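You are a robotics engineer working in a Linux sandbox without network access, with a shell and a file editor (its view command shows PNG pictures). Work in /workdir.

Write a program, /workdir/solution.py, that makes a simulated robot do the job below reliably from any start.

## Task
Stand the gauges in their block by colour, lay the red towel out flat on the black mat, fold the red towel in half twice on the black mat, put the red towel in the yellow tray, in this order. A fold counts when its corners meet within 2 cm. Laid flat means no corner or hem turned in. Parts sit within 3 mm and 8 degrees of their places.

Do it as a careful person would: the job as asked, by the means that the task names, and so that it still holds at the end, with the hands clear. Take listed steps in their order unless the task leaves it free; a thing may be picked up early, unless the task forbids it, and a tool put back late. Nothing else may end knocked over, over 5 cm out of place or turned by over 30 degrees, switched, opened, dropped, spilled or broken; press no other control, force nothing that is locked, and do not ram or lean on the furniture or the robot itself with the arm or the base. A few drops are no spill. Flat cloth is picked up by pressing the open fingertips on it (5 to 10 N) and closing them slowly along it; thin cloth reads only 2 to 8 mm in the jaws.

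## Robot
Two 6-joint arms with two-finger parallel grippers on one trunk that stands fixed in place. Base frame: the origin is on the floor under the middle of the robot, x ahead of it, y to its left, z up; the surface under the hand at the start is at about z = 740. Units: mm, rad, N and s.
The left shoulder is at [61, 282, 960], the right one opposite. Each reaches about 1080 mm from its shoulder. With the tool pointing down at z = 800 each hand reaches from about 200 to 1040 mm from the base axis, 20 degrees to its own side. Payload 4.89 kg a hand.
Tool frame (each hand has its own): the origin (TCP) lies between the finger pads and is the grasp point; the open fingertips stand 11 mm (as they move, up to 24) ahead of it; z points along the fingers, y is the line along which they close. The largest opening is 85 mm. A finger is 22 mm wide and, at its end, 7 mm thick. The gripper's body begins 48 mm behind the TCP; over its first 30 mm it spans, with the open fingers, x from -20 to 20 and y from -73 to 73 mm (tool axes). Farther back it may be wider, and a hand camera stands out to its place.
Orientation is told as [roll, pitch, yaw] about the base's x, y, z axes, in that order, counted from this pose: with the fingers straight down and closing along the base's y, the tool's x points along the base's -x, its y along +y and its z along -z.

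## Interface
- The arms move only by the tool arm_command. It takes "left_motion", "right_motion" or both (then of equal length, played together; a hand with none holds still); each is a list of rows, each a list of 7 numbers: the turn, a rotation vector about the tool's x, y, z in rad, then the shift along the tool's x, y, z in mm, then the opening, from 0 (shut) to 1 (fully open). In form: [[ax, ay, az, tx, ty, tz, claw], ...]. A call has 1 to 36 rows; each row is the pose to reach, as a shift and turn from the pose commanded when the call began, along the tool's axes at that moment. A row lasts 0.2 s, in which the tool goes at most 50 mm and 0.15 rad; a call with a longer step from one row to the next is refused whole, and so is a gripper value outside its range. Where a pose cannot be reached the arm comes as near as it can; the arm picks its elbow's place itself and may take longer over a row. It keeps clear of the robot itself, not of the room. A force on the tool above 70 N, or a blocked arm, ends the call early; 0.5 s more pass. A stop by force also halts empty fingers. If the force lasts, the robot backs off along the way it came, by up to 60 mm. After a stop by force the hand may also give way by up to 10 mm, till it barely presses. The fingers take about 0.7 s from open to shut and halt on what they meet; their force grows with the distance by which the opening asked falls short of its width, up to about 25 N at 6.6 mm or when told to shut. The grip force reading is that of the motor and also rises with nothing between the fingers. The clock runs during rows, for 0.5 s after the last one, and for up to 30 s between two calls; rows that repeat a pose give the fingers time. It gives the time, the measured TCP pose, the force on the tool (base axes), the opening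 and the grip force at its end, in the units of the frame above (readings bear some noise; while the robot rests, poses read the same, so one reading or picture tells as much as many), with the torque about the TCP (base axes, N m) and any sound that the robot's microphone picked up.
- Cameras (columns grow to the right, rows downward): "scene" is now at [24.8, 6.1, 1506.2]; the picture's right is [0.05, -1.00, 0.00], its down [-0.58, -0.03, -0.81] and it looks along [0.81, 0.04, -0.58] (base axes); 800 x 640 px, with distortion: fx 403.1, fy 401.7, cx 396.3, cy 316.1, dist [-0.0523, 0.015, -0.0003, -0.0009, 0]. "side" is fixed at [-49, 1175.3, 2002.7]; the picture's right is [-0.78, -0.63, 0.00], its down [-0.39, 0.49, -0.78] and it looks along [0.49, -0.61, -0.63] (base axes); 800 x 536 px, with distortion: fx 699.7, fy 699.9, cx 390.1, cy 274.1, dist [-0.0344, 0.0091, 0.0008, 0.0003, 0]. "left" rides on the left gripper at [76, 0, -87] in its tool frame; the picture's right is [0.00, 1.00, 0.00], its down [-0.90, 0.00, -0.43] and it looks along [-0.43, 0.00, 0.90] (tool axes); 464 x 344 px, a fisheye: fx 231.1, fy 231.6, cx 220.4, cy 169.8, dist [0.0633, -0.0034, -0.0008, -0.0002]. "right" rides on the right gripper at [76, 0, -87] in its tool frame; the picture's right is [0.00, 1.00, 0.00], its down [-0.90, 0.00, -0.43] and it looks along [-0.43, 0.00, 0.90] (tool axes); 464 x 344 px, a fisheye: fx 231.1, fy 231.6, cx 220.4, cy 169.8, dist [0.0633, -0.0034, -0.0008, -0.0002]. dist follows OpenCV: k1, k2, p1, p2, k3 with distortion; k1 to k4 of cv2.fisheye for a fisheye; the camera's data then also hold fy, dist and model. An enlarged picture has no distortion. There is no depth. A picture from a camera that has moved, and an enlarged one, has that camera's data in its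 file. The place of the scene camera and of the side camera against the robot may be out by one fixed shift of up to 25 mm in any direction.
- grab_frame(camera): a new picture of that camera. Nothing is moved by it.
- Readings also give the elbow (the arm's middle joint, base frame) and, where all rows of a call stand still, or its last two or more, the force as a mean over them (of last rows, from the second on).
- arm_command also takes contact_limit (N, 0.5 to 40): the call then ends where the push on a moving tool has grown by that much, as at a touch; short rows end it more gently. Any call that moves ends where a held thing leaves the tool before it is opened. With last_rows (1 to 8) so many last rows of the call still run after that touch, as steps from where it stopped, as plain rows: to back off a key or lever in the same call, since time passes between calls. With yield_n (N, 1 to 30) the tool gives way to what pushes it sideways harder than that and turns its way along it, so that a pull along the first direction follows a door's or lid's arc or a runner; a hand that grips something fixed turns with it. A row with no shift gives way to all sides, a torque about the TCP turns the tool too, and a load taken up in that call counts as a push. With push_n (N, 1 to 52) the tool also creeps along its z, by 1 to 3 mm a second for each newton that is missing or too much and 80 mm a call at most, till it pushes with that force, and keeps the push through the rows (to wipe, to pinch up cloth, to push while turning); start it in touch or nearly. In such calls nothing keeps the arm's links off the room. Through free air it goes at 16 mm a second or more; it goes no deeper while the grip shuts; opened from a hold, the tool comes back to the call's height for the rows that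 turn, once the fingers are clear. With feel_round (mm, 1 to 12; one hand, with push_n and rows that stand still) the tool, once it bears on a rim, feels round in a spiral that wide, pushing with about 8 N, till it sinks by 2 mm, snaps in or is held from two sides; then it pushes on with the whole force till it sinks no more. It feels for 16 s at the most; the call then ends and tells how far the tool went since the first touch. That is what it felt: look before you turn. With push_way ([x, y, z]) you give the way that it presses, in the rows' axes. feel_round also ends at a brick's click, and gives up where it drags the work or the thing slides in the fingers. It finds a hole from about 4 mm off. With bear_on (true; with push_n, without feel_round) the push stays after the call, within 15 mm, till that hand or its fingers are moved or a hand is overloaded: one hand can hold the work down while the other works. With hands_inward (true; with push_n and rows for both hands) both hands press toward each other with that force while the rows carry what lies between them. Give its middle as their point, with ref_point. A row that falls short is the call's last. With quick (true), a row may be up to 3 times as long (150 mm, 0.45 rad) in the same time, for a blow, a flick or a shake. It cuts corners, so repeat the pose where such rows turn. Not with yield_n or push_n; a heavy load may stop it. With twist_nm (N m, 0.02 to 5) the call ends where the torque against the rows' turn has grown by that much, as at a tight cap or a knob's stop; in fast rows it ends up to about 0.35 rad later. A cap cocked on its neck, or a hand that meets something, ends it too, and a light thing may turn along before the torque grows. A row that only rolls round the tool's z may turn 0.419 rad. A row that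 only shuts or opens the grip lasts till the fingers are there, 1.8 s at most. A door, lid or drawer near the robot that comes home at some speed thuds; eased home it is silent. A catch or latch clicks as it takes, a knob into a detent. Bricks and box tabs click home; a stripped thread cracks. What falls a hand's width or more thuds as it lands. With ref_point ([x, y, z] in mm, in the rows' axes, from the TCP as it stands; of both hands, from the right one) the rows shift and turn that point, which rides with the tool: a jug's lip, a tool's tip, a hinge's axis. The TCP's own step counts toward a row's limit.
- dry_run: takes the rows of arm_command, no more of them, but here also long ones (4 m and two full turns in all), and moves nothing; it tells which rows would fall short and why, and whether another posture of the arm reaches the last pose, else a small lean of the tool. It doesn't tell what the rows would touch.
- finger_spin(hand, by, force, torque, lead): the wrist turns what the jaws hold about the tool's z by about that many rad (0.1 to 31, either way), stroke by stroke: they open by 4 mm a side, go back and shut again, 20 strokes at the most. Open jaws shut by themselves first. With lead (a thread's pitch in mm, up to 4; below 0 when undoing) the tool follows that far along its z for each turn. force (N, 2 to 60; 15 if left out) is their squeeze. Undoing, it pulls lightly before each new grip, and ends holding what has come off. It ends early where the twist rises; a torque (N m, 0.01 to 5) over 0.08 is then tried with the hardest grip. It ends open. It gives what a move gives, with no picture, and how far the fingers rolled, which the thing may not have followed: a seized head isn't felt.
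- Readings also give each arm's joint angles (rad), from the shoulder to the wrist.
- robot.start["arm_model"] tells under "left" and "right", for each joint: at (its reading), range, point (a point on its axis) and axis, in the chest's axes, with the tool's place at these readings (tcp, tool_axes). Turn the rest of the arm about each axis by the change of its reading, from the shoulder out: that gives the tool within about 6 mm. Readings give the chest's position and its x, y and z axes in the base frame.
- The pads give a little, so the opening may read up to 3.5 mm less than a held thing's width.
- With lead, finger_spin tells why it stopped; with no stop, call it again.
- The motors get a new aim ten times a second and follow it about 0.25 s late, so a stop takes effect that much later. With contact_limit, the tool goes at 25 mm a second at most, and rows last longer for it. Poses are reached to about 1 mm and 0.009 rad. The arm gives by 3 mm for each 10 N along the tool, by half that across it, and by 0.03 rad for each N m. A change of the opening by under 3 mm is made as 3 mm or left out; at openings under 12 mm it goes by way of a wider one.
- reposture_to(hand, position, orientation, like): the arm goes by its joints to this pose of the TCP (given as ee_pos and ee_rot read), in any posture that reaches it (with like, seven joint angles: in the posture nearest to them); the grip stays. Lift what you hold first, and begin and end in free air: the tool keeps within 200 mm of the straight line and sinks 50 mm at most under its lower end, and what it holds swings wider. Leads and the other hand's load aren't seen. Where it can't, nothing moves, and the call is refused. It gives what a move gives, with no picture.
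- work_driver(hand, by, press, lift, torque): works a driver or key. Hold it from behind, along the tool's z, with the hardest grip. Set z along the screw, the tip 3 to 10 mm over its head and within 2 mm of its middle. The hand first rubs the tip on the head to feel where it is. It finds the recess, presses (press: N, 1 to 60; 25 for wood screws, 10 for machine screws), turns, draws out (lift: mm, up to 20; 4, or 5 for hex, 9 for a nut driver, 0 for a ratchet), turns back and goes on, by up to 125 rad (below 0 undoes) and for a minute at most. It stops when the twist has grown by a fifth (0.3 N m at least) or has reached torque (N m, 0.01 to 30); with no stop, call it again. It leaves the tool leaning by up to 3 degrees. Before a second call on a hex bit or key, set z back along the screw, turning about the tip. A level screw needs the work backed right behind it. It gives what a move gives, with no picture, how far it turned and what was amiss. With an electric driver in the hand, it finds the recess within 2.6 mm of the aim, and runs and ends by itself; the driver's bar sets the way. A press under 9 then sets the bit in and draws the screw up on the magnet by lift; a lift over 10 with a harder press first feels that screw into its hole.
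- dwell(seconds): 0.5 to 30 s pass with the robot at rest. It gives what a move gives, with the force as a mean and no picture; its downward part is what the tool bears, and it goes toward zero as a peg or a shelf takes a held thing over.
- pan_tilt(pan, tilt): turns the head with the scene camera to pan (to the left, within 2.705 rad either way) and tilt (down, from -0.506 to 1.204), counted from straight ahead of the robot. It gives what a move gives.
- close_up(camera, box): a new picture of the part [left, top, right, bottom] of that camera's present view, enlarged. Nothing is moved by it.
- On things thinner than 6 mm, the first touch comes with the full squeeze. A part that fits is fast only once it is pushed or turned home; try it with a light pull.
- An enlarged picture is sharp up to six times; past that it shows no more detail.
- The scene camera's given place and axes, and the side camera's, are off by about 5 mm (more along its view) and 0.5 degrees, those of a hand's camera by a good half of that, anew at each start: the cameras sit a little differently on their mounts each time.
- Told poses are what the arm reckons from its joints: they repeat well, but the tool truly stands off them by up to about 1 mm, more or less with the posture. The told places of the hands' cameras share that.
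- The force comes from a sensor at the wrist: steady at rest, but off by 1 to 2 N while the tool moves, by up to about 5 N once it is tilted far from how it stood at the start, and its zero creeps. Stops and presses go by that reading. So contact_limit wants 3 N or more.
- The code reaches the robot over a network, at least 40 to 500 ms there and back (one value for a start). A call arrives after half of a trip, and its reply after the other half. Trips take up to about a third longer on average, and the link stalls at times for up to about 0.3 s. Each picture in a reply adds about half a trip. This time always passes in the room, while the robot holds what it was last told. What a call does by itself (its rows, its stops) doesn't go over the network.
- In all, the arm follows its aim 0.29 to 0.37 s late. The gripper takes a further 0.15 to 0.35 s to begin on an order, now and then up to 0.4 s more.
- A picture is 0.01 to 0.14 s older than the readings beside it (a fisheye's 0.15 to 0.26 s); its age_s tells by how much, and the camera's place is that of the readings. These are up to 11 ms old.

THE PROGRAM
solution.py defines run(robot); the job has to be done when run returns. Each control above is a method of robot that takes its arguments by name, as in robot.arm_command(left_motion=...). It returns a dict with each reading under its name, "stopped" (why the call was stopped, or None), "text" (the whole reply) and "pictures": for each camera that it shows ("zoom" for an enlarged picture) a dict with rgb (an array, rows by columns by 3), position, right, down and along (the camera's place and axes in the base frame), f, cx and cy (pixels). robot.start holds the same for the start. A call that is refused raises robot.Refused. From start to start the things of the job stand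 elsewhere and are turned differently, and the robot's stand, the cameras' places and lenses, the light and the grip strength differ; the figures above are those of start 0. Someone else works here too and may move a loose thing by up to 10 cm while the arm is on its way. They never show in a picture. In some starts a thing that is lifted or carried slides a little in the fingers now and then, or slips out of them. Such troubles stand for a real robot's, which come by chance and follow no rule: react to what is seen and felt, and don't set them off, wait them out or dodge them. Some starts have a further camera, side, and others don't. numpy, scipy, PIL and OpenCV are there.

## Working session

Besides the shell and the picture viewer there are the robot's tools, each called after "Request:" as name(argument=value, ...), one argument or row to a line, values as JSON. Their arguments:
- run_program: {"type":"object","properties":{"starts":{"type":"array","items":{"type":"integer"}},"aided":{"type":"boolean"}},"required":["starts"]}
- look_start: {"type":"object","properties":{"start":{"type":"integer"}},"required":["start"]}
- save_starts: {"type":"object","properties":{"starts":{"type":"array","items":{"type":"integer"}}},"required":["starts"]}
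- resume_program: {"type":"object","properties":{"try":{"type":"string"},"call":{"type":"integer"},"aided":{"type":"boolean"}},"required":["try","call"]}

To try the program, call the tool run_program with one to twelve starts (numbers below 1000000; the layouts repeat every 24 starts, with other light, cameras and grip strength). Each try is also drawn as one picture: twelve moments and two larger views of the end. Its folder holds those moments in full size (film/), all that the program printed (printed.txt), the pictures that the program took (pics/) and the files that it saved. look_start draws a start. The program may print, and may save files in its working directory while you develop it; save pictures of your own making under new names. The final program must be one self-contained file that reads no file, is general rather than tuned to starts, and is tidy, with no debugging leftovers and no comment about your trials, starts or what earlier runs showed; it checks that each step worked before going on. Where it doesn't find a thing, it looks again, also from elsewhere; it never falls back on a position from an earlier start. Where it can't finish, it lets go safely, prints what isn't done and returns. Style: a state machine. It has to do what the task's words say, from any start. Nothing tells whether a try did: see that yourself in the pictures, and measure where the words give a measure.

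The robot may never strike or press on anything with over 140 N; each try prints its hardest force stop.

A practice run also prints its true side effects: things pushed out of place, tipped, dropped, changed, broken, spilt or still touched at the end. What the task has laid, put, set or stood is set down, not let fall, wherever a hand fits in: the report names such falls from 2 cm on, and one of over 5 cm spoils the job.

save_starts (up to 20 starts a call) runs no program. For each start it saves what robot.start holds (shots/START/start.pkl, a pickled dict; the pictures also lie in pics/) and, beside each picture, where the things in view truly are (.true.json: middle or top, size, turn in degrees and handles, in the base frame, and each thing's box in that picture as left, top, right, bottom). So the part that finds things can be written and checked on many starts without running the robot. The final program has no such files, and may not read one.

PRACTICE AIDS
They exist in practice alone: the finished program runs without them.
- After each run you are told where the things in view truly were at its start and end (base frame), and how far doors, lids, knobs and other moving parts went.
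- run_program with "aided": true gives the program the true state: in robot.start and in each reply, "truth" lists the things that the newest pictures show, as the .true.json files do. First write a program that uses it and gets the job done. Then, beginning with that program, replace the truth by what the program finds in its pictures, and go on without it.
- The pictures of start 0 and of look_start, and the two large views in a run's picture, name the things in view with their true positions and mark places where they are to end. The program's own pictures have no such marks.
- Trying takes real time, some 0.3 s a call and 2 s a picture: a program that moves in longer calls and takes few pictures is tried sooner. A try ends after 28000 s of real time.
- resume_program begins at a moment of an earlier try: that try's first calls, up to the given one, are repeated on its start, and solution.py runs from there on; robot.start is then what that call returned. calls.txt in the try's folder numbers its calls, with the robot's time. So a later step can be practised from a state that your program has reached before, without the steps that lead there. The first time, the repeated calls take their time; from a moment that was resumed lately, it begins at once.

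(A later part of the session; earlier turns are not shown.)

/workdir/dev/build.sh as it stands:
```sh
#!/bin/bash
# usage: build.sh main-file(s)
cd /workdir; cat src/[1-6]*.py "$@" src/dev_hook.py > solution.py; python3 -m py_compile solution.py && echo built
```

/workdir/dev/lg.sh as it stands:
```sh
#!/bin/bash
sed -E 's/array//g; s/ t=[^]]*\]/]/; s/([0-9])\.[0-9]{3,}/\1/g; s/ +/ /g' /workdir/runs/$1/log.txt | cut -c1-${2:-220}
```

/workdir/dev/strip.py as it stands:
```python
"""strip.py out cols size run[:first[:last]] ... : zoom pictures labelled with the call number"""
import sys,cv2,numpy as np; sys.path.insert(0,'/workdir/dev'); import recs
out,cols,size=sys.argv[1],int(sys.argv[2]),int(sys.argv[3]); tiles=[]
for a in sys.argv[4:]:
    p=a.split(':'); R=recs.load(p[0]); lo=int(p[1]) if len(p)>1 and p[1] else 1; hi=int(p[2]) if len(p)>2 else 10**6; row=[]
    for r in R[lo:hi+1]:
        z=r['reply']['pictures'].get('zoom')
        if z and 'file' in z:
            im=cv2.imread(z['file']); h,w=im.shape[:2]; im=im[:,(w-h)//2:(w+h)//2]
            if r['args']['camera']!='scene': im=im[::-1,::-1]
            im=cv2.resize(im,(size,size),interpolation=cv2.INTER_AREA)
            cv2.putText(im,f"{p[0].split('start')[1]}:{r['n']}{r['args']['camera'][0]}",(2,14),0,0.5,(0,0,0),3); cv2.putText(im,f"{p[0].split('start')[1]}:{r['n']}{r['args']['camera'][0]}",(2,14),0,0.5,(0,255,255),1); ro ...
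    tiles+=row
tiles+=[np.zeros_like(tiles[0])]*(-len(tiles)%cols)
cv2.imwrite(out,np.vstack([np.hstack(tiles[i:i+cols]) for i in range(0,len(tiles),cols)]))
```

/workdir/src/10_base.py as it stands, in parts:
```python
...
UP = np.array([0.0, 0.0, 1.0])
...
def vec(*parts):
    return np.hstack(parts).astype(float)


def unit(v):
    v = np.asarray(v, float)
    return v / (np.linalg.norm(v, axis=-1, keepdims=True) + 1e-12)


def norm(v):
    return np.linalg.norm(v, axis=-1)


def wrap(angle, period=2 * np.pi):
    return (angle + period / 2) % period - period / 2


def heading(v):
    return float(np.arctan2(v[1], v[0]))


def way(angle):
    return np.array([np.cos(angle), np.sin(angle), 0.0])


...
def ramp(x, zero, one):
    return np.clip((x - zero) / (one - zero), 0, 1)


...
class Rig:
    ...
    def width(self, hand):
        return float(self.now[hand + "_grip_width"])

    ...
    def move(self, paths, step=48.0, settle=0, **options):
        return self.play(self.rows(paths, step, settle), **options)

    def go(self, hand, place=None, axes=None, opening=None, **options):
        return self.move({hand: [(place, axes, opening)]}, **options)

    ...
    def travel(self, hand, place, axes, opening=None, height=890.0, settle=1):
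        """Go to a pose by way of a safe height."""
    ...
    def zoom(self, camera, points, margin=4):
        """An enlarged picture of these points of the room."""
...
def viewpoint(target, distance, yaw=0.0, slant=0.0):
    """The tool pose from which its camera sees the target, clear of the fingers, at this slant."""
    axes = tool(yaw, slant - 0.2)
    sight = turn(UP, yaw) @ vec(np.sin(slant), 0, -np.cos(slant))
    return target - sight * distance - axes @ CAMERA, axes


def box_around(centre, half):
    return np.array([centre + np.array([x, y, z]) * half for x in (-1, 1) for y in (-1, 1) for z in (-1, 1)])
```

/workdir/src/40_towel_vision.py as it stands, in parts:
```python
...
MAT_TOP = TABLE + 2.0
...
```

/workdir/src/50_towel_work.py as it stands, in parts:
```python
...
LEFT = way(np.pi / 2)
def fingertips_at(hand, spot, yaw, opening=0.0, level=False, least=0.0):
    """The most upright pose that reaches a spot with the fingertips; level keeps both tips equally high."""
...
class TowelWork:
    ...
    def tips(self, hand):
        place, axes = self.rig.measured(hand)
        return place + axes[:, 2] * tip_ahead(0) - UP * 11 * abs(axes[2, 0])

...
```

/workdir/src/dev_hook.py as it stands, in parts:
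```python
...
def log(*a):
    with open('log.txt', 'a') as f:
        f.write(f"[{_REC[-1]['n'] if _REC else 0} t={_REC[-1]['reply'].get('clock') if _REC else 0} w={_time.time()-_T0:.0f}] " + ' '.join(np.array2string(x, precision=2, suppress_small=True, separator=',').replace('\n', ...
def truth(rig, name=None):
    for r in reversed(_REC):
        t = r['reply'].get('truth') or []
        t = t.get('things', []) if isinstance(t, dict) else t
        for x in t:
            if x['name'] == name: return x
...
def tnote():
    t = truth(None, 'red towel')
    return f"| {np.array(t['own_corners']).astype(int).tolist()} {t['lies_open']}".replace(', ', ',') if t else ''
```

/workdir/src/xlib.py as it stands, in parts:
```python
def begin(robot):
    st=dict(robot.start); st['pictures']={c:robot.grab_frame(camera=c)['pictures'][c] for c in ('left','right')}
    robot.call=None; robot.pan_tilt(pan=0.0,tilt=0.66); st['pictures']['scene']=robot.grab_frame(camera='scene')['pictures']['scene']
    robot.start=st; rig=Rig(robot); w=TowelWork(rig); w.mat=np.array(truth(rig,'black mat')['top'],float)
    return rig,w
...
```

View /workdir/dev/v.png

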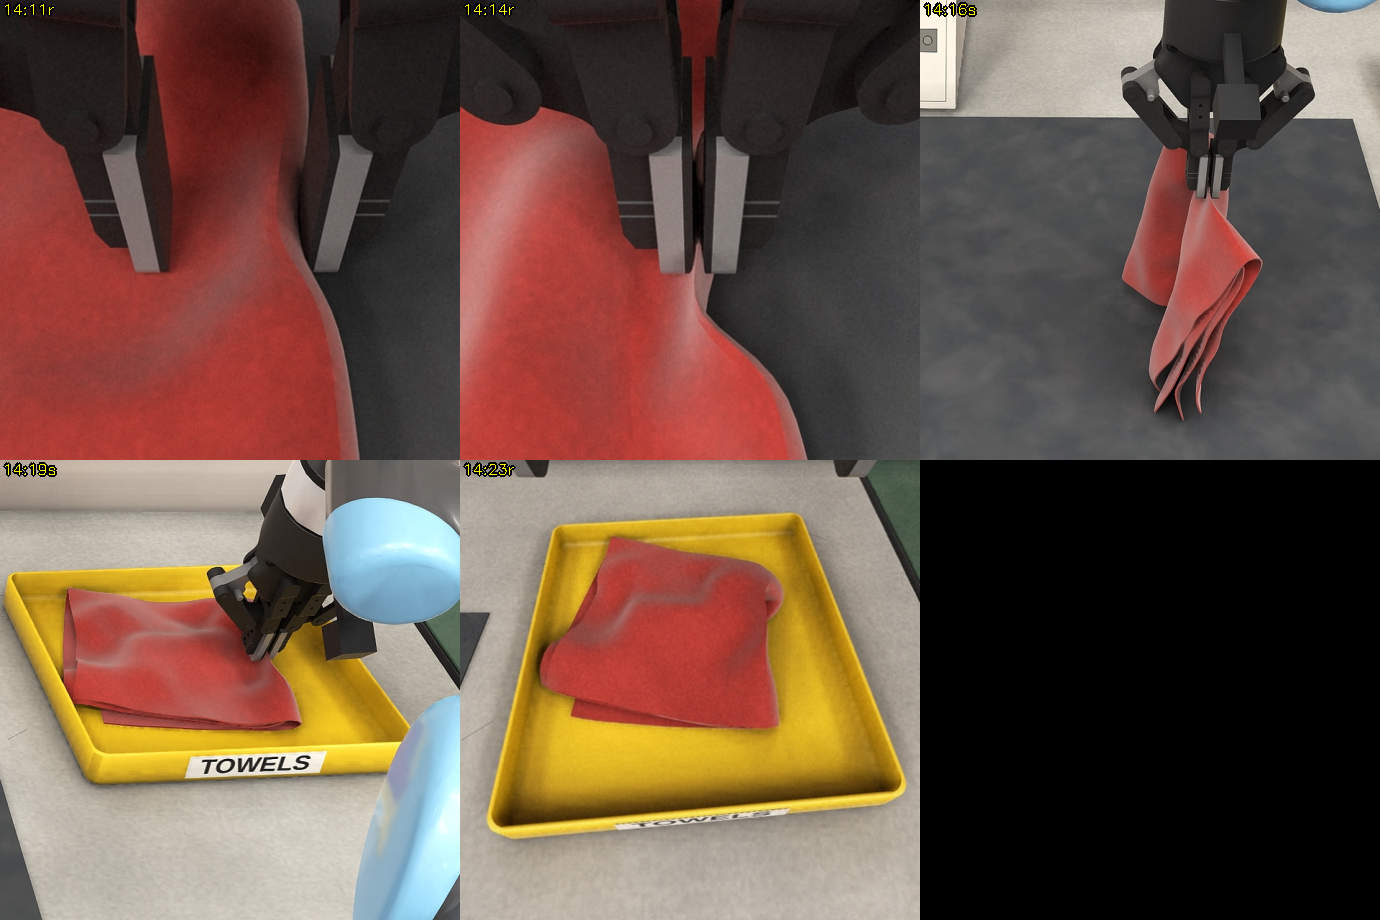

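```bash
cd /workdir
cat > src/x24.py <<'E'
def run(robot):
    rig,w=begin(robot); h='right'; rig.opening[h]=0.; T=truth(None,'towel tray') or dict(top=[1039,-463,744],yaw=-86); tc=np.array(T['top'],float); d=way(wrap(np.radians(T['yaw']),np.pi/2))
    p=w.tips(h); out=-LEFT; L=115.
    a0=p-out*L; a1=tc-d*235; k=norm((a1-a0)[:2])*0.4; t=np.linspace(0,1,200)[:,None]
    c=(1-t)**3*a0+3*(1-t)**2*t*(a0+out*k)+3*(1-t)*t*t*(a1-d*k*0.5)+t**3*a1; c[:,2]=0
    tang=unit(np.gradient(c,axis=0)); tips=c+tang*L
    keys=[(vec(q[:2],MAT_TOP+20+40*ramp(norm((q-tips[-1])[:2]),70,0)),heading(g)+np.pi/2) for q,g in zip(tips[10::10],tang[10::10])]
    y=heading(d)+np.pi/2
    rig.move({h:[(*fingertips_at(h,s,yy),None) for s,yy in keys]},step=20,settle=2); log('at rim',rig.width(h),tnote()); rig.zoom('scene',box_around(tc-d*150,np.array([150,150,50])))
    rig.move({h:[(*fingertips_at(h,vec((tc+d*s)[:2],z),y),None) for s,z in ((-90,805),(-30,785),(30,768),(78,760))]},step=15,settle=2); log('laid',rig.width(h),tnote())
    rig.zoom('scene',box_around(tc,np.array([150,150,50])))
    rig.go(h,opening=36.,settle=6); rig.go(h,rig.aim[h][0]+UP*90,step=20); log('done',tnote())
    p,a=viewpoint(tc,330,0,0.5); rig.travel(h,p,a,85.,settle=2); rig.zoom(h,box_around(tc,np.array([130,130,0])))
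E
dev/build.sh src/xlib.py src/xlib2.py src/x24.py
```

```text
built
```

Request:
resume_program(
  try="028_start14",
  call=133,
  aided=true,
)

```text
start 14: the program ran to its end; ended at 398 s after 13 calls; force stops 0; side effects: none; picture: runs/029_start14/film.png
truly, at the start (base frame, mm): red pin gauge middle [717.0, 318.0, 750.0], turned -177.0 degrees; orange pin gauge middle [807.0, 220.0, 774.0], turned -90.0 degrees; yellow pin gauge middle [670.0, 206.0, 770.0], turned -164.0 degrees; green pin gauge middle [848.0, 299.0, 770.0], turned -2.0 degrees; blue pin gauge middle [670.0, 351.0, 770.0], turned -129.0 degrees; black pin gauge middle [847.0, 239.0, 770.0], turned 3.0 degrees; red towel middle [739.0, -459.0, 759.0], its own corners [[736.0, -489.0, 741.0], [766.0, -545.0, 762.0], [738.0, -514.0, 766.0], [676.0, -359.0, 741.0]], 24% lying open; black mat top [850.0, -70.0, 742.0], turned -90.0 degrees; towel tray top [1039.0, -463.0, 744.0], turned -86.0 degrees
truly, at the end (base frame, mm): red pin gauge middle [717.0, 318.0, 750.0], turned -177.0 degrees; orange pin gauge middle [807.0, 220.0, 774.0], turned -90.0 degrees; yellow pin gauge middle [670.0, 206.0, 770.0], turned -164.0 degrees; green pin gauge middle [848.0, 299.0, 770.0], turned -2.0 degrees; blue pin gauge middle [670.0, 351.0, 770.0], turned -129.0 degrees; black pin gauge middle [847.0, 239.0, 770.0], turned 3.0 degrees; red towel middle [1055.0, -458.0, 750.0], its own corners [[972.0, -528.0, 745.0], [978.0, -526.0, 749.0], [991.0, -538.0, 745.0], [978.0, -539.0, 745.0]], 26% lying open; black mat top [850.0, -70.0, 742.0], turned -90.0 degrees; towel tray top [1039.0, -463.0, 744.0], turned -86.0 degrees; yellow tray middle [1039.0, -463.0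, 755.0], turned -86.0 degrees; grey drip stand middle [780.0, 270.0, 752.0], turned -90.0 degrees
```

```bash
cd /workdir && dev/lg.sh 029_start14 200 ; python3 dev/strip.py dev/v.png 3 460 029_start14
```

```text
[6] at rim 2.00 | [[753,-525,741],[761,-524,745],[764,-540,741],[755,-536,742]] 0.23
[8] laid 2.00 | [[975,-527,745],[981,-525,749],[994,-537,745],[981,-538,745]] 0.24
[11] done | [[972,-528,745],[978,-526,749],[991,-538,745],[978,-539,745]] 0.26
```

View /workdir/dev/v.png

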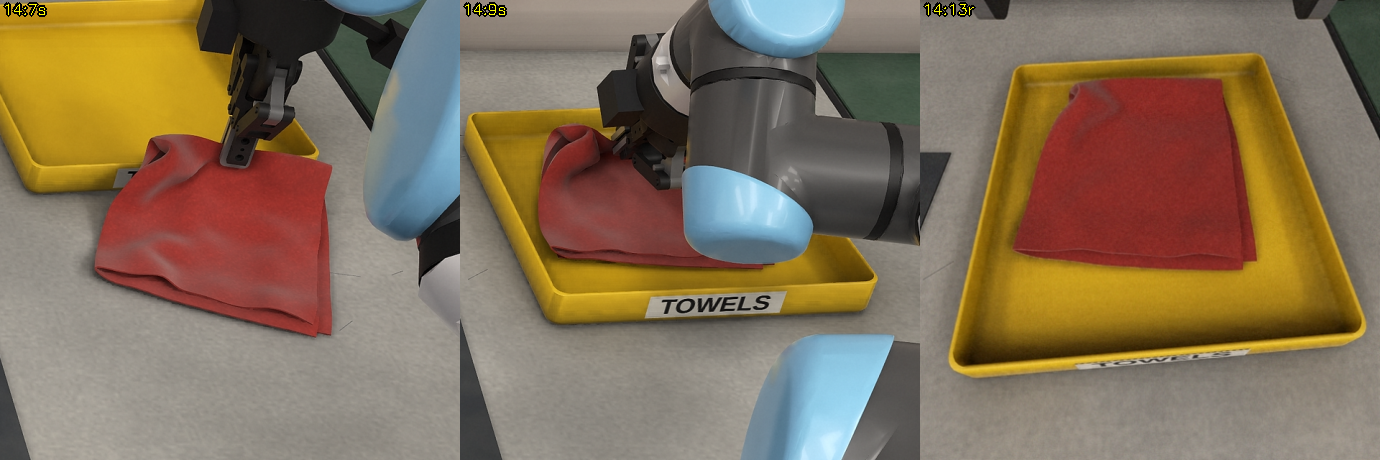

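```bash
cd /workdir
cat src/20_gauge_vision.py
```

```text
# ---------------------------------------------------------------- seeing the gauge set

PIN_RADIUS = {"red": 2.5, "orange": 3.0, "yellow": 4.0, "green": 5.0, "blue": 6.0, "black": 7.0}
COLOURS = tuple(PIN_RADIUS)
PIN_LENGTH = 20.0
HANDLE_HALF = 20.0
HANDLE_RADIUS = 10.5
HANDLE_FLAT = 9.7
TIP = HANDLE_HALF + PIN_LENGTH
HOLE_GRID = np.array([[x, y, 0.0] for x in (27, -27) for y in (50, 0, -50)])
RING_WIDTH = 4.5
STAND_HOLE = 8.0


class Plate:
    """The gauge block or the drip stand: a box with six holes in its top."""

    def __init__(self, name, half, height, radii):
        self.name, self.half, self.radii = name, np.array(half, float), np.array(radii, float)
        self.top, self.yaw = vec(0, 0, TABLE + height), 0.0

    def holes(self):
        return self.top + HOLE_GRID @ turn(UP, self.yaw).T

    def distance(self, points):
        """Distance of points from the box, below zero inside it."""
        local = (points - self.top) @ turn(UP, self.yaw)
        over = np.concatenate([abs(local[..., :2]) - self.half, local[..., 2:]], -1)
        return norm(np.maximum(over, 0)) + np.minimum(over.max(-1), 0)

    def search(self, views, low, high, yaws):
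        """Slide the outline over the pictures; returns how well the best place fits."""
        step, span = 1.5, 69
        grid = level_grid(np.array(low) - span * step, np.array(high) + span * step, step, self.top[2])
        seen = sum(v.shows(grid) for v in views)
        fit = sum(v.read(v.likeness(self.name), grid) for v in views) / np.maximum(seen, 1)
        fit = np.where(seen > 0, fit - 0.5, 0).astype(np.float32)
        patch = level_grid([-span * step] * 2, [(span + 0.5) * step] * 2, step, 0)
        best = -np.inf
        for yaw in yaws:
            local = patch @ turn(UP, yaw)
            edge = (abs(local[..., :2]) - self.half).max(-1)
            hole = (norm(local[..., None, :] - HOLE_GRID) - self.radii).min(-1)
            shape = np.where(hole < 0, -3.0, np.where(edge < 0, 1.0, -1.0 * (edge < 8))).astype(np.float32)
            scores = cv2.matchTemplate(fit, shape, cv2.TM_CCORR) / (0.5 * abs(shape).sum())
            i, j = np.unravel_index(scores.argmax(), scores.shape)
            if scores[i, j] > best:
                best, self.top, self.yaw = scores[i, j], grid[i + span, j + span].copy(), yaw
        return best


def new_block():
    return Plate("wood", (56, 82), 28, [PIN_RADIUS[c] + RING_WIDTH for c in COLOURS])


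def new_stand():
    return Plate("stand", (45, 78), 24, [STAND_HOLE] * 6)


def find_circle(view, image, centre, radius, reach=3.5):
    """The middle of a level disc that is bright in the image, or None if it is hidden."""
    spokes = np.array([way(a) for a in np.arange(40) * np.pi / 20])
    centre, wanted = centre.copy(), radius
    for span in (reach, 2.0, 1.2):
        offsets, strength = find_edges(view, image, centre + spokes * radius, spokes, span)
        slopes = np.c_[spokes[:, :2], np.ones(40)]
        change, trust = solve_robustly(slopes, offsets, strength, span / 4, [0.01, 0.01, 0.5])
        centre[:2] += change[:2]
        radius += change[2]
    whole = np.mean((trust > 0.5 * strength) & (strength > 0.12)) > 0.8
    return centre if whole and abs(radius - wanted) < 1.2 else None


def find_rings(view, block):
    """The pixels of the block's coloured rings, by their number."""
    rings = {}
    for i, (colour, hole) in enumerate(zip(COLOURS, block.holes())):
        centre = find_circle(view, view.likeness(colour), hole, block.radii[i])
        if centre is not None:
            rings[i] = view.pixel(centre)
    return rings


def calibrate(views, block):
    """Fit the block's pose and the hand camera's true seat to the rings seen from several sides."""
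    sightings = []
    for view in views:
        rough = new_block()
        rough.search([view], block.top[:2] - 15, block.top[:2] + 15, [block.yaw])
        sightings.append(find_rings(view, rough))
    if sum(len(rings) >= 4 for rings in sightings) < 3:
        raise Failed("the rings on the gauge block are not in clear view")
    height = block.top[2]

    def misses(x):
        block.top, block.yaw = x[:3].copy(), x[3]
        parts = [x[4:7] / 40, x[7:] * 12, [(x[2] - height) / 1.5]]
        for view, rings in zip(views, sightings):
            view.mount(x[4:])
            for i, pixel in rings.items():
                parts.append(np.cross(block.holes()[i] - view.place, view.ray(pixel)))
        return np.hstack(parts)

    for _ in range(2):
        fit = optimize.least_squares(misses, vec(block.top, block.yaw, np.zeros(6)), loss="soft_l1",
                                     f_scale=0.4, x_scale=[1, 1, 1, 0.01, 1, 1, 1, 0.01, 0.01, 0.01])
        spread = np.sqrt(np.mean(misses(fit.x)[7:] ** 2))
        sightings = [find_rings(view, block) for view in views]
    if spread > 1.0:
        raise Failed("the views of the gauge block do not agree")
    return fit.x[4:], spread


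def refine_stand(views, stand):
    """Fit the drip stand to its open holes; returns their numbers."""
    for reach in (4.5, 2.5):
        found = [(i, find_circle(v, v.likeness("black"), hole, STAND_HOLE, reach))
                 for v in views for i, hole in enumerate(stand.holes())]
        found = [(i, centre) for i, centre in found if centre is not None]
        if not found:
            return set()
        arms = (stand.holes() - stand.top)[[i for i, _ in found]]
        misses = np.array([centre for _, centre in found]) - stand.top - arms
        slopes = np.array([row for a in arms for row in ([1, 0, -a[1]], [0, 1, a[0]])])
        change, _ = solve_robustly(slopes, misses[:, :2].ravel(), np.ones(len(slopes)), 1.0, [0.01, 0.01, 50])
        stand.top[:2] += change[:2]
        stand.yaw += change[2]
    return {i for i, _ in found}


class Gauge:
    """A pin gauge: the middle of its eight-sided handle, and axes whose z runs from pin to handle."""

    CORNERS = np.array([way((k + 0.5) * np.pi / 4) * HANDLE_RADIUS + UP * z
                        for z in (-HANDLE_HALF, HANDLE_HALF) for k in range(8)])

    def __init__(self, colour, centre, axis, roll=0.0):
        self.colour, self.centre, self.score = colour, np.array(centre, float), 0.0
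        self.axes = turn(UP, heading(axis)) @ turn([0, 1, 0], np.arccos(axis[2])) @ turn(UP, roll)

    @property
    def axis(self):
        return self.axes[:, 2]

    @property
    def tilt(self):
        return float(np.arccos(np.clip(self.axis[2], -1, 1)))

    def distance(self, points):
        """Distance of points from the handle and the pin."""
        local = (points - self.centre) @ self.axes
        out, along = norm(local[..., :2]), local[..., 2]
        parts = [np.stack([out - radius, abs(along - middle) - half], -1) for radius, middle, half in (
            (HANDLE_RADIUS, 0, HANDLE_HALF), (PIN_RADIUS[self.colour], -TIP + PIN_LENGTH / 2, PIN_LENGTH / 2))]
        return np.min([norm(np.maximum(p, 0)) + np.minimum(p.max(-1), 0) for p in parts], axis=0)

    def outline(self, view):
        """Points on the handle's outline as the camera sees it, and their outward normals."""
        corners = self.centre + self.CORNERS @ self.axes.T
        hull = corners[cv2.convexHull(view.pixel(corners).astype(np.float32), returnPoints=False)[:, 0]]
        ends = np.roll(hull, -1, axis=0)
        normals = unit(np.cross(hull - view.place, ends - hull))
        normals *= np.sign(np.sum(normals * (hull - self.centre), axis=1, keepdims=True))
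        sight = unit(self.centre - view.place)
        counts = np.maximum(1, norm(np.cross(ends - hull, sight)) / 2.2).astype(int)
        side = np.repeat(np.arange(len(hull)), counts)
        share = np.hstack([(np.arange(n) + 0.5) / n for n in counts])[:, None]
        return hull[side] * (1 - share) + ends[side] * share, normals[side]

    def fit(self, views, reaches, damping=(0.03, 0.03, 0.03, 8, 8, 8)):
        """Draw the outline onto the edges of its colour, and score the result."""
        for reach in reaches:
            slopes, misses, weights = [], [], []
            for view in views:
                points, normals = self.outline(view)
                offsets, strength = find_edges(view, view.likeness(self.colour), points, normals, reach)
                slopes.append(np.c_[normals, np.cross(points - self.centre, normals)])
                misses.append(offsets)
                weights.append(np.minimum(strength, 0.4))
            change, _ = solve_robustly(np.vstack(slopes), np.hstack(misses), np.hstack(weights),
                                       reach / 2.5, damping)
            self.centre = self.centre + change[:3]
            self.axes = Rotation.from_rotvec(change[3:]).as_matrix() @ self.axes
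        self.score = float(np.mean([self.match(view) for view in views]))
        return self

    def match(self, view):
        """From 0 to 1: how much of the outline is an edge with the right colour inside."""
        image = view.likeness(self.colour)
        points, normals = self.outline(view)
        inner = view.read(image, points - normals * 1.3)
        outer = view.read(image, points + normals * 1.3, 1.0)
        core = view.read(image, self.centre + (points - self.centre) * np.array([0.2, 0.6])[:, None, None])
        return np.mean(ramp(inner - outer, 0.03, 0.3)) * np.mean(ramp(core, 0.2, 0.5))

    def pin_evidence(self, views, end):
        """How clearly a steel pin shows at one end (+1 or -1) of the handle."""
        radius, total = PIN_RADIUS[self.colour], 0.0
        for view in views:
            across = unit(np.cross(self.axis, self.centre - view.place))
            along = self.centre + np.outer(np.linspace(TIP - 14, TIP - 3, 12), self.axis * end)
            grid = along[:, None] + np.outer(np.linspace(-radius - 1.5, radius + 1.5, 25), across)
            shade = np.median(view.read(np.log(view.rgb.min(2) + 8.0).astype(np.float32), grid, 4.0), axis=0)
            total += abs(np.diff(shade)).sum() - abs(shade[0] - shade[-1])
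        return total

    def settle(self, views, plates):
        """Decide which end bears the pin."""
        if abs(self.axis[2]) > 0.35:
            flip = self.axis[2] < 0
            if self.centre[2] < TABLE + HANDLE_HALF + 5 and abs(self.axis[2]) > 0.9:
                flip = not flip
        else:
            room = [min(p.distance(self.centre + self.axis * end * (TIP - 2)) for p in plates) for end in (1, -1)]
            if min(room) < -1 < max(room):
                flip = room[0] > room[1]
            else:
                flip = self.pin_evidence(views, 1) > self.pin_evidence(views, -1)
        if flip:
            self.axes = self.axes * [1, -1, -1]
        return self

    def sharpen(self, views):
        """The best fit from several rolls of the handle about its axis."""
        tries = [Gauge(self.colour, self.centre, self.axis, roll).fit(views, (3, 2, 1.5, 1.5))
                 for roll in np.arange(4) * np.pi / 16]
        return max(tries, key=lambda g: g.score)

    def rest(self, views, plates):
        """A gauge that stands or lies has a known tilt and height: fit only what is left."""
        under = [p.top[2] for p in plates if p.distance(vec(self.centre[:2], TABLE)) < 0]
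        floor = under[0] if under else TABLE
        if self.tilt < 0.25:
            axis, height = UP, floor + (HANDLE_HALF if under else TIP)
            rolls = np.arange(4) * np.pi / 16
        elif abs(self.tilt - np.pi / 2) < 0.3:
            axis, height = way(heading(self.axis)), floor + HANDLE_FLAT + 0.3
            rolls = [0.0]
        else:
            return self
        if abs(self.centre[2] - height) > 8:
            return self
        tries = [Gauge(self.colour, vec(self.centre[:2], height), axis, roll)
                 .fit(views, (4, 3, 2, 1.5, 1.5), (0.03, 0.03, 1e6, 1e8, 1e8, 8)) for roll in rolls]
        return max(tries, key=lambda g: g.score)


def find_gauge(colour, views, low, high, plates):
    """Search a part of the table for one gauge; returns the best fit, or None."""
    step = 3.0
    levels = np.stack([level_grid(low, high, step, TABLE + z) for z in (10, 22, 34, 44, 56, 68)])
    shown = np.array([view.shows(levels) for view in views])
    layers = np.array([view.read(view.likeness(colour), levels) for view in views])
    solid = np.where(shown, layers, 1).min(0) * (shown.sum(0) >= 2)
    for plate in plates:
        solid[plate.distance(levels) < 4] = 0
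    lumps = ndimage.gaussian_filter(solid, (0.6, 2, 2), mode="nearest")
    if colour == "black":
        lumps -= 0.9 * ndimage.grey_opening(lumps, size=(1, 17, 17))
    axes = [UP] + [way(a) for a in np.arange(6) * np.pi / 6]
    axes += [unit(way(a) + UP) for a in np.arange(8) * np.pi / 4]
    fits, first = [], lumps.max()
    for _ in range(6):
        peak = np.unravel_index(lumps.argmax(), lumps.shape)
        if lumps[peak] < max(0.12, 0.35 * first) or any(g.score > 0.8 for g in fits):
            break
        seed = levels[peak]
        lumps[norm(levels - seed) < 25] = 0
        near = [view for view in views if view.shows(seed, 5)]
        tries = [Gauge(colour, seed, axis).fit(near, (10, 8, 6, 4, 3)) for axis in axes]
        best = max(tries, key=lambda g: g.score).sharpen(near)
        if best.centre[2] > TABLE + 5 and min(p.distance(best.centre) for p in plates) > 5:
            fits.append(best.settle(near, plates).rest(near, plates))
    best = max(fits, key=lambda g: g.score, default=None)
    return best if best and best.score > 0.4 else None
```

```bash
cd /workdir && cat src/30_gauge_work.py src/x3.py; tail -n 2 runs/006_start*/log.txt | cut -c1-150
```

```text
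# ---------------------------------------------------------------- working with the gauges

class Retry(Exception):
    """Something was not as expected: look again and choose anew."""


class Grasp:
    """A way to take a gauge: the tool's pose and opening, and how the gauge then sits in the tool."""

    def __init__(self, gauge, place, axes, opening, endwise=False):
        self.place, self.axes, self.opening, self.endwise = place, axes, opening, endwise
        self.colour = gauge.colour
        self.centre = axes.T @ (gauge.centre - place)
        self.axis = axes.T @ gauge.axis
        self.exit = unit(UP - axes[:, 2]) if gauge.tilt > 0.1 else UP

    def upright_at(self, tip, yaw):
        """The tool's pose that holds the gauge upright with the end of its pin at tip."""
        axes = tool(yaw, np.arctan2(-self.axis[0], -self.axis[2]))
        return tip + UP * TIP - axes @ self.centre, axes


class GaugeWork:
    """Brings the six gauges into the block with the left hand."""

    hand = "left"

    def __init__(self, rig):
        self.rig = rig
        self.block, self.stand = new_block(), None
        self.gauges = {}
        self.attempts = dict.fromkeys(COLOURS, 0)

    @property
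    def plates(self):
        return [self.block] + [self.stand] * (self.stand is not None)

    def hole(self, colour):
        return self.block.holes()[COLOURS.index(colour)]

    def seated(self, colour):
        gauge = self.gauges.get(colour)
        if gauge is None or gauge.tilt > 0.14:
            return False
        off = gauge.centre - UP * HANDLE_HALF - self.hole(colour)
        return norm(off[:2]) < 4 and abs(off[2]) < 3

    # -- looking

    def view(self, target, half, distance, yaw=0.0, slant=0.0):
        """A close picture of a box around the target; the camera slants as the arm's reach needs."""
        for slant in slant + np.arange(8) * 0.1:
            place, axes = viewpoint(target, distance, yaw, slant)
            if spare_reach(self.hand, place, axes) > 8:
                break
        self.rig.travel(self.hand, place, axes, FULL_OPEN, height=min(890.0, max(place[2], 860.0)), settle=2)
        return self.rig.zoom(self.hand, box_around(target, half))

    def overview(self, shift=0.0):
        middle = vec(self.block.top[0] - 135, self.block.top[1] + 20, TABLE + 15)
        views = []
        for side in (-1, 1):
            place, axes = viewpoint(middle + (shift, side * 85, 0), 390, 0.0, 0.12)
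            self.rig.travel(self.hand, place, axes, FULL_OPEN, settle=2)
            views.append(self.rig.zoom(self.hand, box_around(middle, np.array([190, 190, 0]))))
        return views, middle[:2] - (215, 220), middle[:2] + (215, 220)

    def find_block(self, scene):
        """Find the block from the head, then measure it and the hand camera from close by."""
        rig, block = self.rig, self.block
        if block.search([scene], (620, -100), (1000, 700), np.arange(-6, 6) * np.pi / 12) < 0.25:
            raise Failed("the gauge block is not in sight")
        views, low, high = self.overview()
        rig.balance(self.hand, views[0], low, high)
        rig.balance(self.hand, views[1], low, high)
        block.search(views[:1], block.top[:2] - 60, block.top[:2] + 60, np.arange(-18, 18) * np.pi / 36)
        rim = np.array([way(a) for a in np.arange(12) * np.pi / 6])

        def ring_match(yaw):
            block.yaw = yaw
            return sum(views[0].read(views[0].likeness(c), hole + rim * (radius - 1.5)).mean()
                       for c, hole, radius in zip(COLOURS, block.holes(), block.radii))
        block.yaw = max((block.yaw, wrap(block.yaw + np.pi)), key=ring_match)
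        close = [self.view(block.top, np.array([48, 72, 0]), 220, yaw, slant)
                 for yaw, slant in ((1.2, 0.3), (0, 0.75), (0, 0.2), (-1.2, 0.3))]
        rig.seat[self.hand], spread = calibrate(views + close, block)
        log('block', block.top, block.yaw * 1000, 'seat', rig.seat[self.hand] * [1, 1, 1, 57, 57, 57], spread)

    def survey(self):
        """Find the stand and all gauges; what is missing is looked for from other places."""
        self.gauges, views = {}, []
        for shift in (0.0, 70.0, -90.0):
            views, low, high = self.overview(shift)
            self.find_stand(views, low + 60, high - 60)
            wide = 90 * (shift != 0)
            for colour in COLOURS:
                if colour not in self.gauges:
                    gauge = find_gauge(colour, views, low - wide, high + wide, self.plates)
                    if gauge:
                        self.gauges[colour] = gauge
                    log('survey', colour, *describe(self.rig, gauge))
            if len(self.gauges) == len(COLOURS):
                break

    def find_stand(self, views, low, high):
        stand = new_stand()
        fit = stand.search(views, low, high, np.arange(-18, 18) * np.pi / 36)
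        self.stand = stand if fit > 0.35 else None
        seen = refine_stand(views, stand) if self.stand else None
        log('stand', fit, stand.top, stand.yaw, seen, truth(None, 'drip stand'))

    def locate(self, colour, views, near):
        gauge = find_gauge(colour, views, near[:2] - 40, near[:2] + 40, self.plates)
        log('locate', colour, *describe(self.rig, gauge))
        if gauge is None:
            raise Retry(f"the {colour} gauge is no longer where it was")
        self.gauges[colour] = gauge
        return gauge

    # -- planning

    def clearance(self, points, ignore=None):
        """How far points stay from the things on the table, and from the card behind the block."""
        low = points[points[:, 2] < TABLE + 110]
        things = self.plates + [g for c, g in self.gauges.items() if c != ignore]
        gaps = [thing.distance(low).min() for thing in things] if len(low) else []
        return min(gaps + [self.block.top[0] + 125 - points[:, 0].max(), 30.0])

    def room(self, place, axes, opening, exit_way, ignore, load=None):
        """The clearance of the hand at a pose and on its way out; below zero if it cannot be there."""
        away = place + exit_way * 60
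        spare = min(spare_reach(self.hand, p, axes) for p in (place, away, vec(away[:2], 890)))
        if spare < 8:
            return spare - 58
        points = hand_points(opening) @ axes.T + place
        if min(points[:, 2].min() - 0.5, arm_posture(self.hand, place, axes)[2][:, 2].min() - 75) < TABLE:
            return -40.0
        if load is not None:
            points = np.vstack([points, load])
        return self.clearance(np.vstack([points + exit_way * d for d in (0, 8, 18, 35)]), ignore)

    def upright_grasps(self, gauge):
        flat = heading(gauge.axes[:, 0])
        for yaw in wrap(flat + np.arange(8) * np.pi / 4):
            for lean in (0.17, 0.0):
                axes = tool(yaw, lean)
                place = gauge.centre - UP * 1.5 - axes[:, 2] * tip_ahead(20)
                place -= way(yaw) * (-10 * np.tan(lean))
                for opening in (40.0, 30.0):
                    yield Grasp(gauge, place, axes, opening), 1.2 * abs(yaw) + 3 * (lean == 0) + (opening < 40)

    def tilted_grasps(self, gauge):
        """Grasps across the handle from which a turn of the hand brings the gauge upright."""
        for side in (1, -1):
            yaw = wrap(heading(gauge.axis * side))
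            for final in np.radians((10, 25, 38, 50, 60, 68)):
                for final in (final, -final):
                    lean = final - side * gauge.tilt
                    if abs(lean) > 0.95 or final * side < -0.2:
                        continue
                    axes = tool(yaw, lean)
                    for along, opening in ((4, 36.0), (9, 36.0), (4, 28.0), (9, 28.0)):
                        place = self.reach_down(gauge.centre + gauge.axis * along, gauge, axes)
                        yield Grasp(gauge, place, axes, opening), (
                            4 * abs(abs(final) - min(0.87, gauge.tilt / 2)) + (opening < 36) + (along > 4))

    def reach_down(self, spot, gauge, axes, width=20.0):
        """The tool's place that has the pads at this spot, as deep as the ground lets the fingertips go."""
        under = [p.top[2] for p in self.plates if p.distance(vec(gauge.centre[:2], TABLE)) < 0]
        place = spot - axes[:, 2] * (tip_ahead(width) - 11)
        lowest = place[2] + axes[2, 2] * tip_ahead(width) - 11 * abs(axes[2, 0])
        return place + UP * max(0.0, (under[0] if under else TABLE) + 2.6 - lowest)

    def shifting_grasps(self, gauge):
        """Grasps from straight above, across or end to end, that serve to lay a gauge down elsewhere."""
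        for quarter in range(4):
            axes = tool(wrap(heading(gauge.axis) + quarter * np.pi / 2))
            if quarter % 2 == 0:
                for along, opening in ((0, 36.0), (0, 27.0), (10, 27.0), (-10, 27.0)):
                    place = self.reach_down(gauge.centre + gauge.axis * along, gauge, axes)
                    yield Grasp(gauge, place, axes, opening), abs(along) / 10 + (opening < 36)
            elif abs(gauge.axis[2]) < 0.2:
                for aside in (0, 3, -3, 6, -6):
                    for opening in (74.0, 68.0):
                        spot = gauge.centre - gauge.axis * PIN_LENGTH / 2 + axes[:, 0] * aside
                        place = self.reach_down(spot, gauge, axes, 58.0)
                        yield Grasp(gauge, place, axes, opening, True), 2 + abs(aside) / 4 + (opening < 74) / 2

    def best_grasp(self, gauge, candidates, usable=lambda grasp: True):
        """The grasp with the most room for the least cost, and its room."""
        rated = []
        for grasp, cost in candidates:
            room = self.room(grasp.place, grasp.axes, grasp.opening, grasp.exit, gauge.colour)
            rated.append((min(room, 7.0) * 1.5 - cost, room, grasp))
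        rated.sort(key=lambda r: -r[0])
        return next(((grasp, room) for _, room, grasp in rated[:12] if usable(grasp)), (None, -50.0))

    def best_yaw(self, grasp, hole):
        """The hand's yaw for standing the held gauge in a hole, and the room that it leaves."""
        handle = hole + UP * (HANDLE_HALF + 1) + Gauge.CORNERS * [1, 1, 0.99]
        best = (-np.inf, 0.0, -50.0)
        for yaw in sorted(np.arange(-7, 8) * np.pi / 8, key=abs):
            if 7.0 - abs(yaw) <= best[0]:
                break
            place, axes = grasp.upright_at(hole - UP * PIN_LENGTH, yaw)
            room = self.room(place, axes, 32.0, UP, grasp.colour, handle + UP * 7)
            best = max(best, (min(room, 7.0) - abs(yaw), yaw, room))
        return best[1:]

    def best_rest(self, grasp):
        """An open hole of the drip stand and a yaw for standing the held gauge there, with the room."""
        options = []
        for i, hole in enumerate(self.stand.holes() if self.stand else []):
            others = [g.distance(hole + UP * 20) for c, g in self.gauges.items() if c != grasp.colour]
            if min(others, default=99) > 20:
                yaw, room = self.best_yaw(grasp, hole)
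                options.append((min(room, 7.0) - abs(yaw) - hole[0] / 100, i, yaw, room))
        return max(options)[1:] if options else (None, 0.0, -50.0)

    def plan(self, gauge):
        """What to do with a gauge next: (kind of move, grasp, room)."""
        if gauge.tilt < 0.1:
            hole = self.hole(gauge.colour)
            grasp, room = self.best_grasp(gauge, self.upright_grasps(gauge),
                                          lambda g: self.best_yaw(g, hole)[1] > 1.5)
            return "seat", grasp, room
        grasp, room = self.best_grasp(gauge, self.tilted_grasps(gauge), lambda g: self.best_rest(g)[2] > 3)
        if room > 2:
            return "raise", grasp, room
        other, other_room = self.best_grasp(gauge, self.shifting_grasps(gauge))
        return ("shift", other, other_room - 3) if other_room > room else ("raise", grasp, room - 3)

    def choose(self):
        """The gauge to handle next: leaning ones, then standing ones, then lying ones, given room."""
        def rank(gauge):
            kind = 0 if 0.1 < gauge.tilt < 1.2 else 1 if gauge.tilt <= 0.1 else 2
            return self.attempts[gauge.colour] // 4, kind, -self.hole(gauge.colour)[0]
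        waiting = sorted((g for c, g in self.gauges.items() if not self.seated(c) and self.attempts[c] < 10),
                         key=rank)
        rooms = []
        for gauge in waiting:
            kind, grasp, room = self.plan(gauge)
            log('choose', gauge.colour, kind, room)
            if room > 2:
                return gauge
            rooms.append(room if grasp else -np.inf)
        return waiting[int(np.argmax(rooms))] if rooms and max(rooms) > -12 else None

    # -- handling

    def holds(self):
        return self.rig.width(self.hand) > 13

    def carry(self, place, axes):
        self.rig.travel(self.hand, place, axes, settle=2)
        if not self.holds():
            raise Retry("the gauge has slipped from the fingers")
        if norm(self.rig.measured(self.hand)[0] - place) > 4:
            self.rig.travel(self.hand, place, axes, settle=2)

    def pick(self, gauge):
        """Measure the gauge from close by and take it; returns the kind of move and the grasp."""
        rig, hand, colour = self.rig, self.hand, gauge.colour
        self.attempts[colour] += 1
        half = np.array([42, 42, 25])
        kind, grasp, _ = self.plan(gauge)
        yaw = np.clip(split(grasp.axes)[0], -1.6, 1.6) if grasp else 0.0
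        views = [self.view(gauge.centre, half, 225, yaw, 0.0)]
        if kind != "seat":
            side = wrap(heading(gauge.axis) + np.pi / 2, np.pi)
            views.append(self.view(gauge.centre, half, 260, side, 0.6))
            gauge = self.locate(colour, views, gauge.centre)
            kind, grasp, _ = self.plan(gauge)
        if grasp is None:
            raise Retry(f"there is no room to take the {colour} gauge")
        rig.travel(hand, grasp.place + grasp.exit * 55, grasp.axes, grasp.opening, settle=3)
        views.append(rig.zoom(hand, box_around(gauge.centre, half * 0.8)))
        before, gauge = gauge, self.locate(colour, views, gauge.centre)
        if norm(gauge.centre - before.centre) > 8 or gauge.match(views[-1]) < 0.25:
            raise Retry(f"the {colour} gauge has moved")
        place = grasp.place + (gauge.centre - before.centre) * [1, 1, kind != "seat" and gauge.tilt < 1.2]
        if kind == "seat":
            place[2] += gauge.centre[2] - before.centre[2]
        axes = grasp.axes
        log('pick', colour, kind, place, np.degrees(split(axes)[0]), np.degrees(norm(split(axes)[1])), grasp.opening)
        rig.trim(hand, place + grasp.exit * (32 if kind == "seat" else 25), axes)
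        if rig.go(hand, place, step=5, contact_limit=5)["stopped"]:
            short = (rig.measured(hand)[0] - place) @ grasp.exit
            log('stopped short', short, rig.force(hand))
            rig.go(hand, rig.aim[hand][0] + grasp.exit * (1.5 if short < 4 else 45), step=15)
            if short >= 4:
                raise Retry(f"the fingers met something on their way to the {colour} gauge")
        rig.move({hand: [(None, None, w) for w in np.linspace(grasp.opening, 54 if grasp.endwise else 15, 6)[1:]]
                  + [(None, None, 0.0)]}, settle=3)
        held = Grasp(gauge, *rig.measured(hand), grasp.opening, grasp.endwise)
        width = rig.width(hand)
        log('gripped', width, rig.now['left_grasp_force'], rig.force(hand), held.centre, held.axis)
        if not (54 < width < 63 if grasp.endwise else 15 < width < 23):
            self.release(grasp.opening, grasp.exit)
            raise Retry(f"the fingers did not close on the {colour} gauge")
        held.centre[1] *= grasp.endwise
        del self.gauges[colour]
        rig.go(hand, rig.aim[hand][0] + grasp.exit * 32, step=12)
        return kind, held

    def release(self, opening, exit_way=UP):
        rig, hand = self.rig, self.hand
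        rig.squeeze(hand, opening, 4)
        rig.go(hand, rig.aim[hand][0] + exit_way * 45, step=15)

    def insert(self, held, hole, yaw, slack):
        """Lower the pin into a hole until the handle bears; feel for the hole if the pin meets the rim."""
        rig, hand = self.rig, self.hand
        rim, axes = held.upright_at(hole, yaw)
        down = (axes.T @ -UP).tolist()

        def depth():
            return rim[2] - rig.measured(hand)[0][2]

        rig.trim(hand, rim + UP * 4, axes)
        stopped = rig.go(hand, rim - UP * 6, step=1.5, contact_limit=4)["stopped"]
        log('enter', depth(), rig.force(hand), stopped and stopped[:40])
        if stopped and depth() < 5 and self.holds():
            reply = rig.move({hand: [HOLD] * 3}, push_n=8, feel_round=4 + slack, push_way=down)
            rig.aim[hand] = rig.measured(hand)
            log('felt', depth(), rig.measured(hand)[0] - rim, rig.force(hand), reply['text'][-300:].replace('\n', '|'))
        for limit in (6, 12):
            if 3 < depth() < PIN_LENGTH - 1.5 and self.holds():
                rig.go(hand, vec(rig.aim[hand][0][:2], rim[2] - PIN_LENGTH - 4), step=3, contact_limit=limit)
                log('down', depth(), rig.force(hand))
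        return depth()

    def seat(self, held):
        rig, hand, colour = self.rig, self.hand, held.colour
        hole = self.hole(colour)
        yaw, _ = self.best_yaw(held, hole)
        self.carry(*held.upright_at(hole + UP * 16, yaw))
        view = rig.zoom(hand, box_around(hole + UP * 22, np.array([28, 28, 30])))
        i = COLOURS.index(colour)
        ring = find_circle(view, view.likeness(colour), hole, self.block.radii[i])
        log('ring', None if ring is None else ring - hole, 'truth', *describe(rig, None, colour))
        if ring is not None:
            hole = ring
        depth = self.insert(held, hole, yaw, 0)
        self.finish(held, hole, depth)

    def finish(self, held, hole, depth):
        """Let go of a gauge that is in its hole; lay down one that is not."""
        if not self.holds():
            raise Retry("the gauge has slipped from the fingers")
        if depth < 9:
            self.rig.go(self.hand, self.rig.aim[self.hand][0] + UP * 25, step=10)
            self.shift(held)
            raise Retry(f"the {held.colour} gauge did not go into its hole")
        self.release(32.0)
        self.gauges[held.colour] = Gauge(held.colour, hole + UP * HANDLE_HALF, UP)
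        log('placed', *describe(self.rig, self.gauges[held.colour]))

    def raise_up(self, held):
        i, yaw, _ = self.best_rest(held)
        if i is None:
            return self.seat(held)
        hole = self.stand.holes()[i]
        self.carry(*held.upright_at(hole + UP * 16, yaw))
        view = self.rig.zoom(self.hand, box_around(hole + UP * 22, np.array([28, 28, 30])))
        seen = find_circle(view, view.likeness("black"), hole, STAND_HOLE)
        log('stand hole', None if seen is None else seen - hole, 'truth', *describe(self.rig, None, held.colour))
        self.finish(held, hole, self.insert(held, hole, yaw, 2))

    def shift(self, held):
        """Lay or stand the held gauge on a free part of the table, as it sits in the fingers."""
        rig, hand = self.rig, self.hand
        spots = level_grid(self.block.top[:2] - (265, 90), self.block.top[:2] + (-225, 130), 15, TABLE + 10)
        ring = np.array([way(a) * r for a in np.arange(8) * np.pi / 4 for r in (20, 45)])
        spot = max(spots.reshape(-1, 3), key=lambda s: self.clearance(s + ring) - norm(s - spots.mean((0, 1))) / 50)
        if held.endwise:
            axes = tool()
        elif abs(held.axis[2]) > 0.8:
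            axes = held.upright_at(spot, 0.0)[1]
        else:
            axes = tool(np.pi / 2, np.arctan2(held.axis[2] * np.sign(held.axis[0]), abs(held.axis[0])))
        axis = axes @ held.axis
        centre = vec(spot[:2], TABLE + max(HANDLE_FLAT, TIP * abs(axis[2])))
        place = centre - axes @ held.centre
        self.carry(place + UP * 14, axes)
        rig.go(hand, place - UP * 8, step=2.5, contact_limit=3.5)
        rig.go(hand, rig.aim[hand][0] + UP * 0.8)
        self.release(76.0 if held.endwise else 36.0)
        self.gauges[held.colour] = Gauge(held.colour, centre, axis)

    def handle(self, gauge):
        kind, held = self.pick(gauge)
        {"seat": self.seat, "raise": self.raise_up, "shift": self.shift}[kind](held)
def run(robot):
    rig=Rig(robot)
    rig.move({'left':[(vec(480,620,1050),tool(),85)],'right':[(vec(480,-560,1050),tool(),85)]})
    rig.call('pan_tilt',pan=0.05,tilt=0.72); sc=rig.look('scene')
    rig.balance('scene',sc,(620,-500),(1050,550))
    w=GaugeWork(rig); w.find_block(sc); w.survey()
    for i in range(30):
        g=w.choose()
        if g is None: break
        try: w.handle(g)
        except Retry as e:
            log('RETRY',e); w.survey()
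    w.survey()
    print('seated',[c for c in COLOURS if w.seated(c)],w.attempts)
==> runs/006_start0/log.txt <==
[161 t=None w=455] survey blue [893.13,370.86,788.47] tilt 0.00 head 142.42 score 0.95 | true [ 0.13, 0.86,-0.53] 0
[161 t=None w=456] survey black [912.06,613.83,793.73] tilt 33.35 head 146.25 score 0.82 | true [ 23.63,290.77,  6.38] 0

==> runs/006_start1/log.txt <==
[159 t=None w=437] survey blue [892.7 ,317.63,787.85] tilt 0.00 head 178.62 score 0.84 | true [-0.3 ,-1.37,-1.15] 0
[159 t=None w=437] survey black [920.14,569.03,783.1 ] tilt 100.52 head 86.38 score 0.83 | true [ 26.51,289.22,  5.93] 0

==> runs/006_start16/log.txt <==
[279 t=None w=780] survey blue [892.85,367.99,787.45] tilt 0.00 head -175.83 score 0.94 | true [-1.15,-2.01,-1.55] 0
[279 t=None w=781] survey black [919.68,620.42,780.69] tilt 85.35 head -93.02 score 0.81 | true [ 26.21,311.38,  0.88] 0

==> runs/006_start21/log.txt <==
[208 t=None w=617] survey blue [892.45,320.  ,789.39] tilt 0.00 head 167.11 score 0.97 | true [-0.55, 0.  , 0.39] 0
[208 t=None w=618] survey black [833.29,396.11,756.01] tilt 57.91 head -111.29 score 0.58 | true [ 3.37,19.01,-0.3 ] 90

==> runs/006_start3/log.txt <==
[143 t=None w=394] survey blue [892.51,468.72,787.18] tilt 0.00 head 173.46 score 0.98 | true [-0.49,-0.28,-1.82] 0
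[143 t=None w=395] survey black [912.45,709.67,796.39] tilt 33.88 head 146.11 score 0.78 | true [ 23.08,287.56,  9.09] 0

==> runs/006_start4/log.txt <==
[164 t=None w=463] stand 0.61745775 [805.91,367.06,764.  ] -0.13 {1, 3, 4} None
[164 t=None w=464] survey green [896.02,365.11,785.25] tilt 14.39 head 147.26 score 0.67 | true [ 5.12,-5.24,-3.44] 0
```

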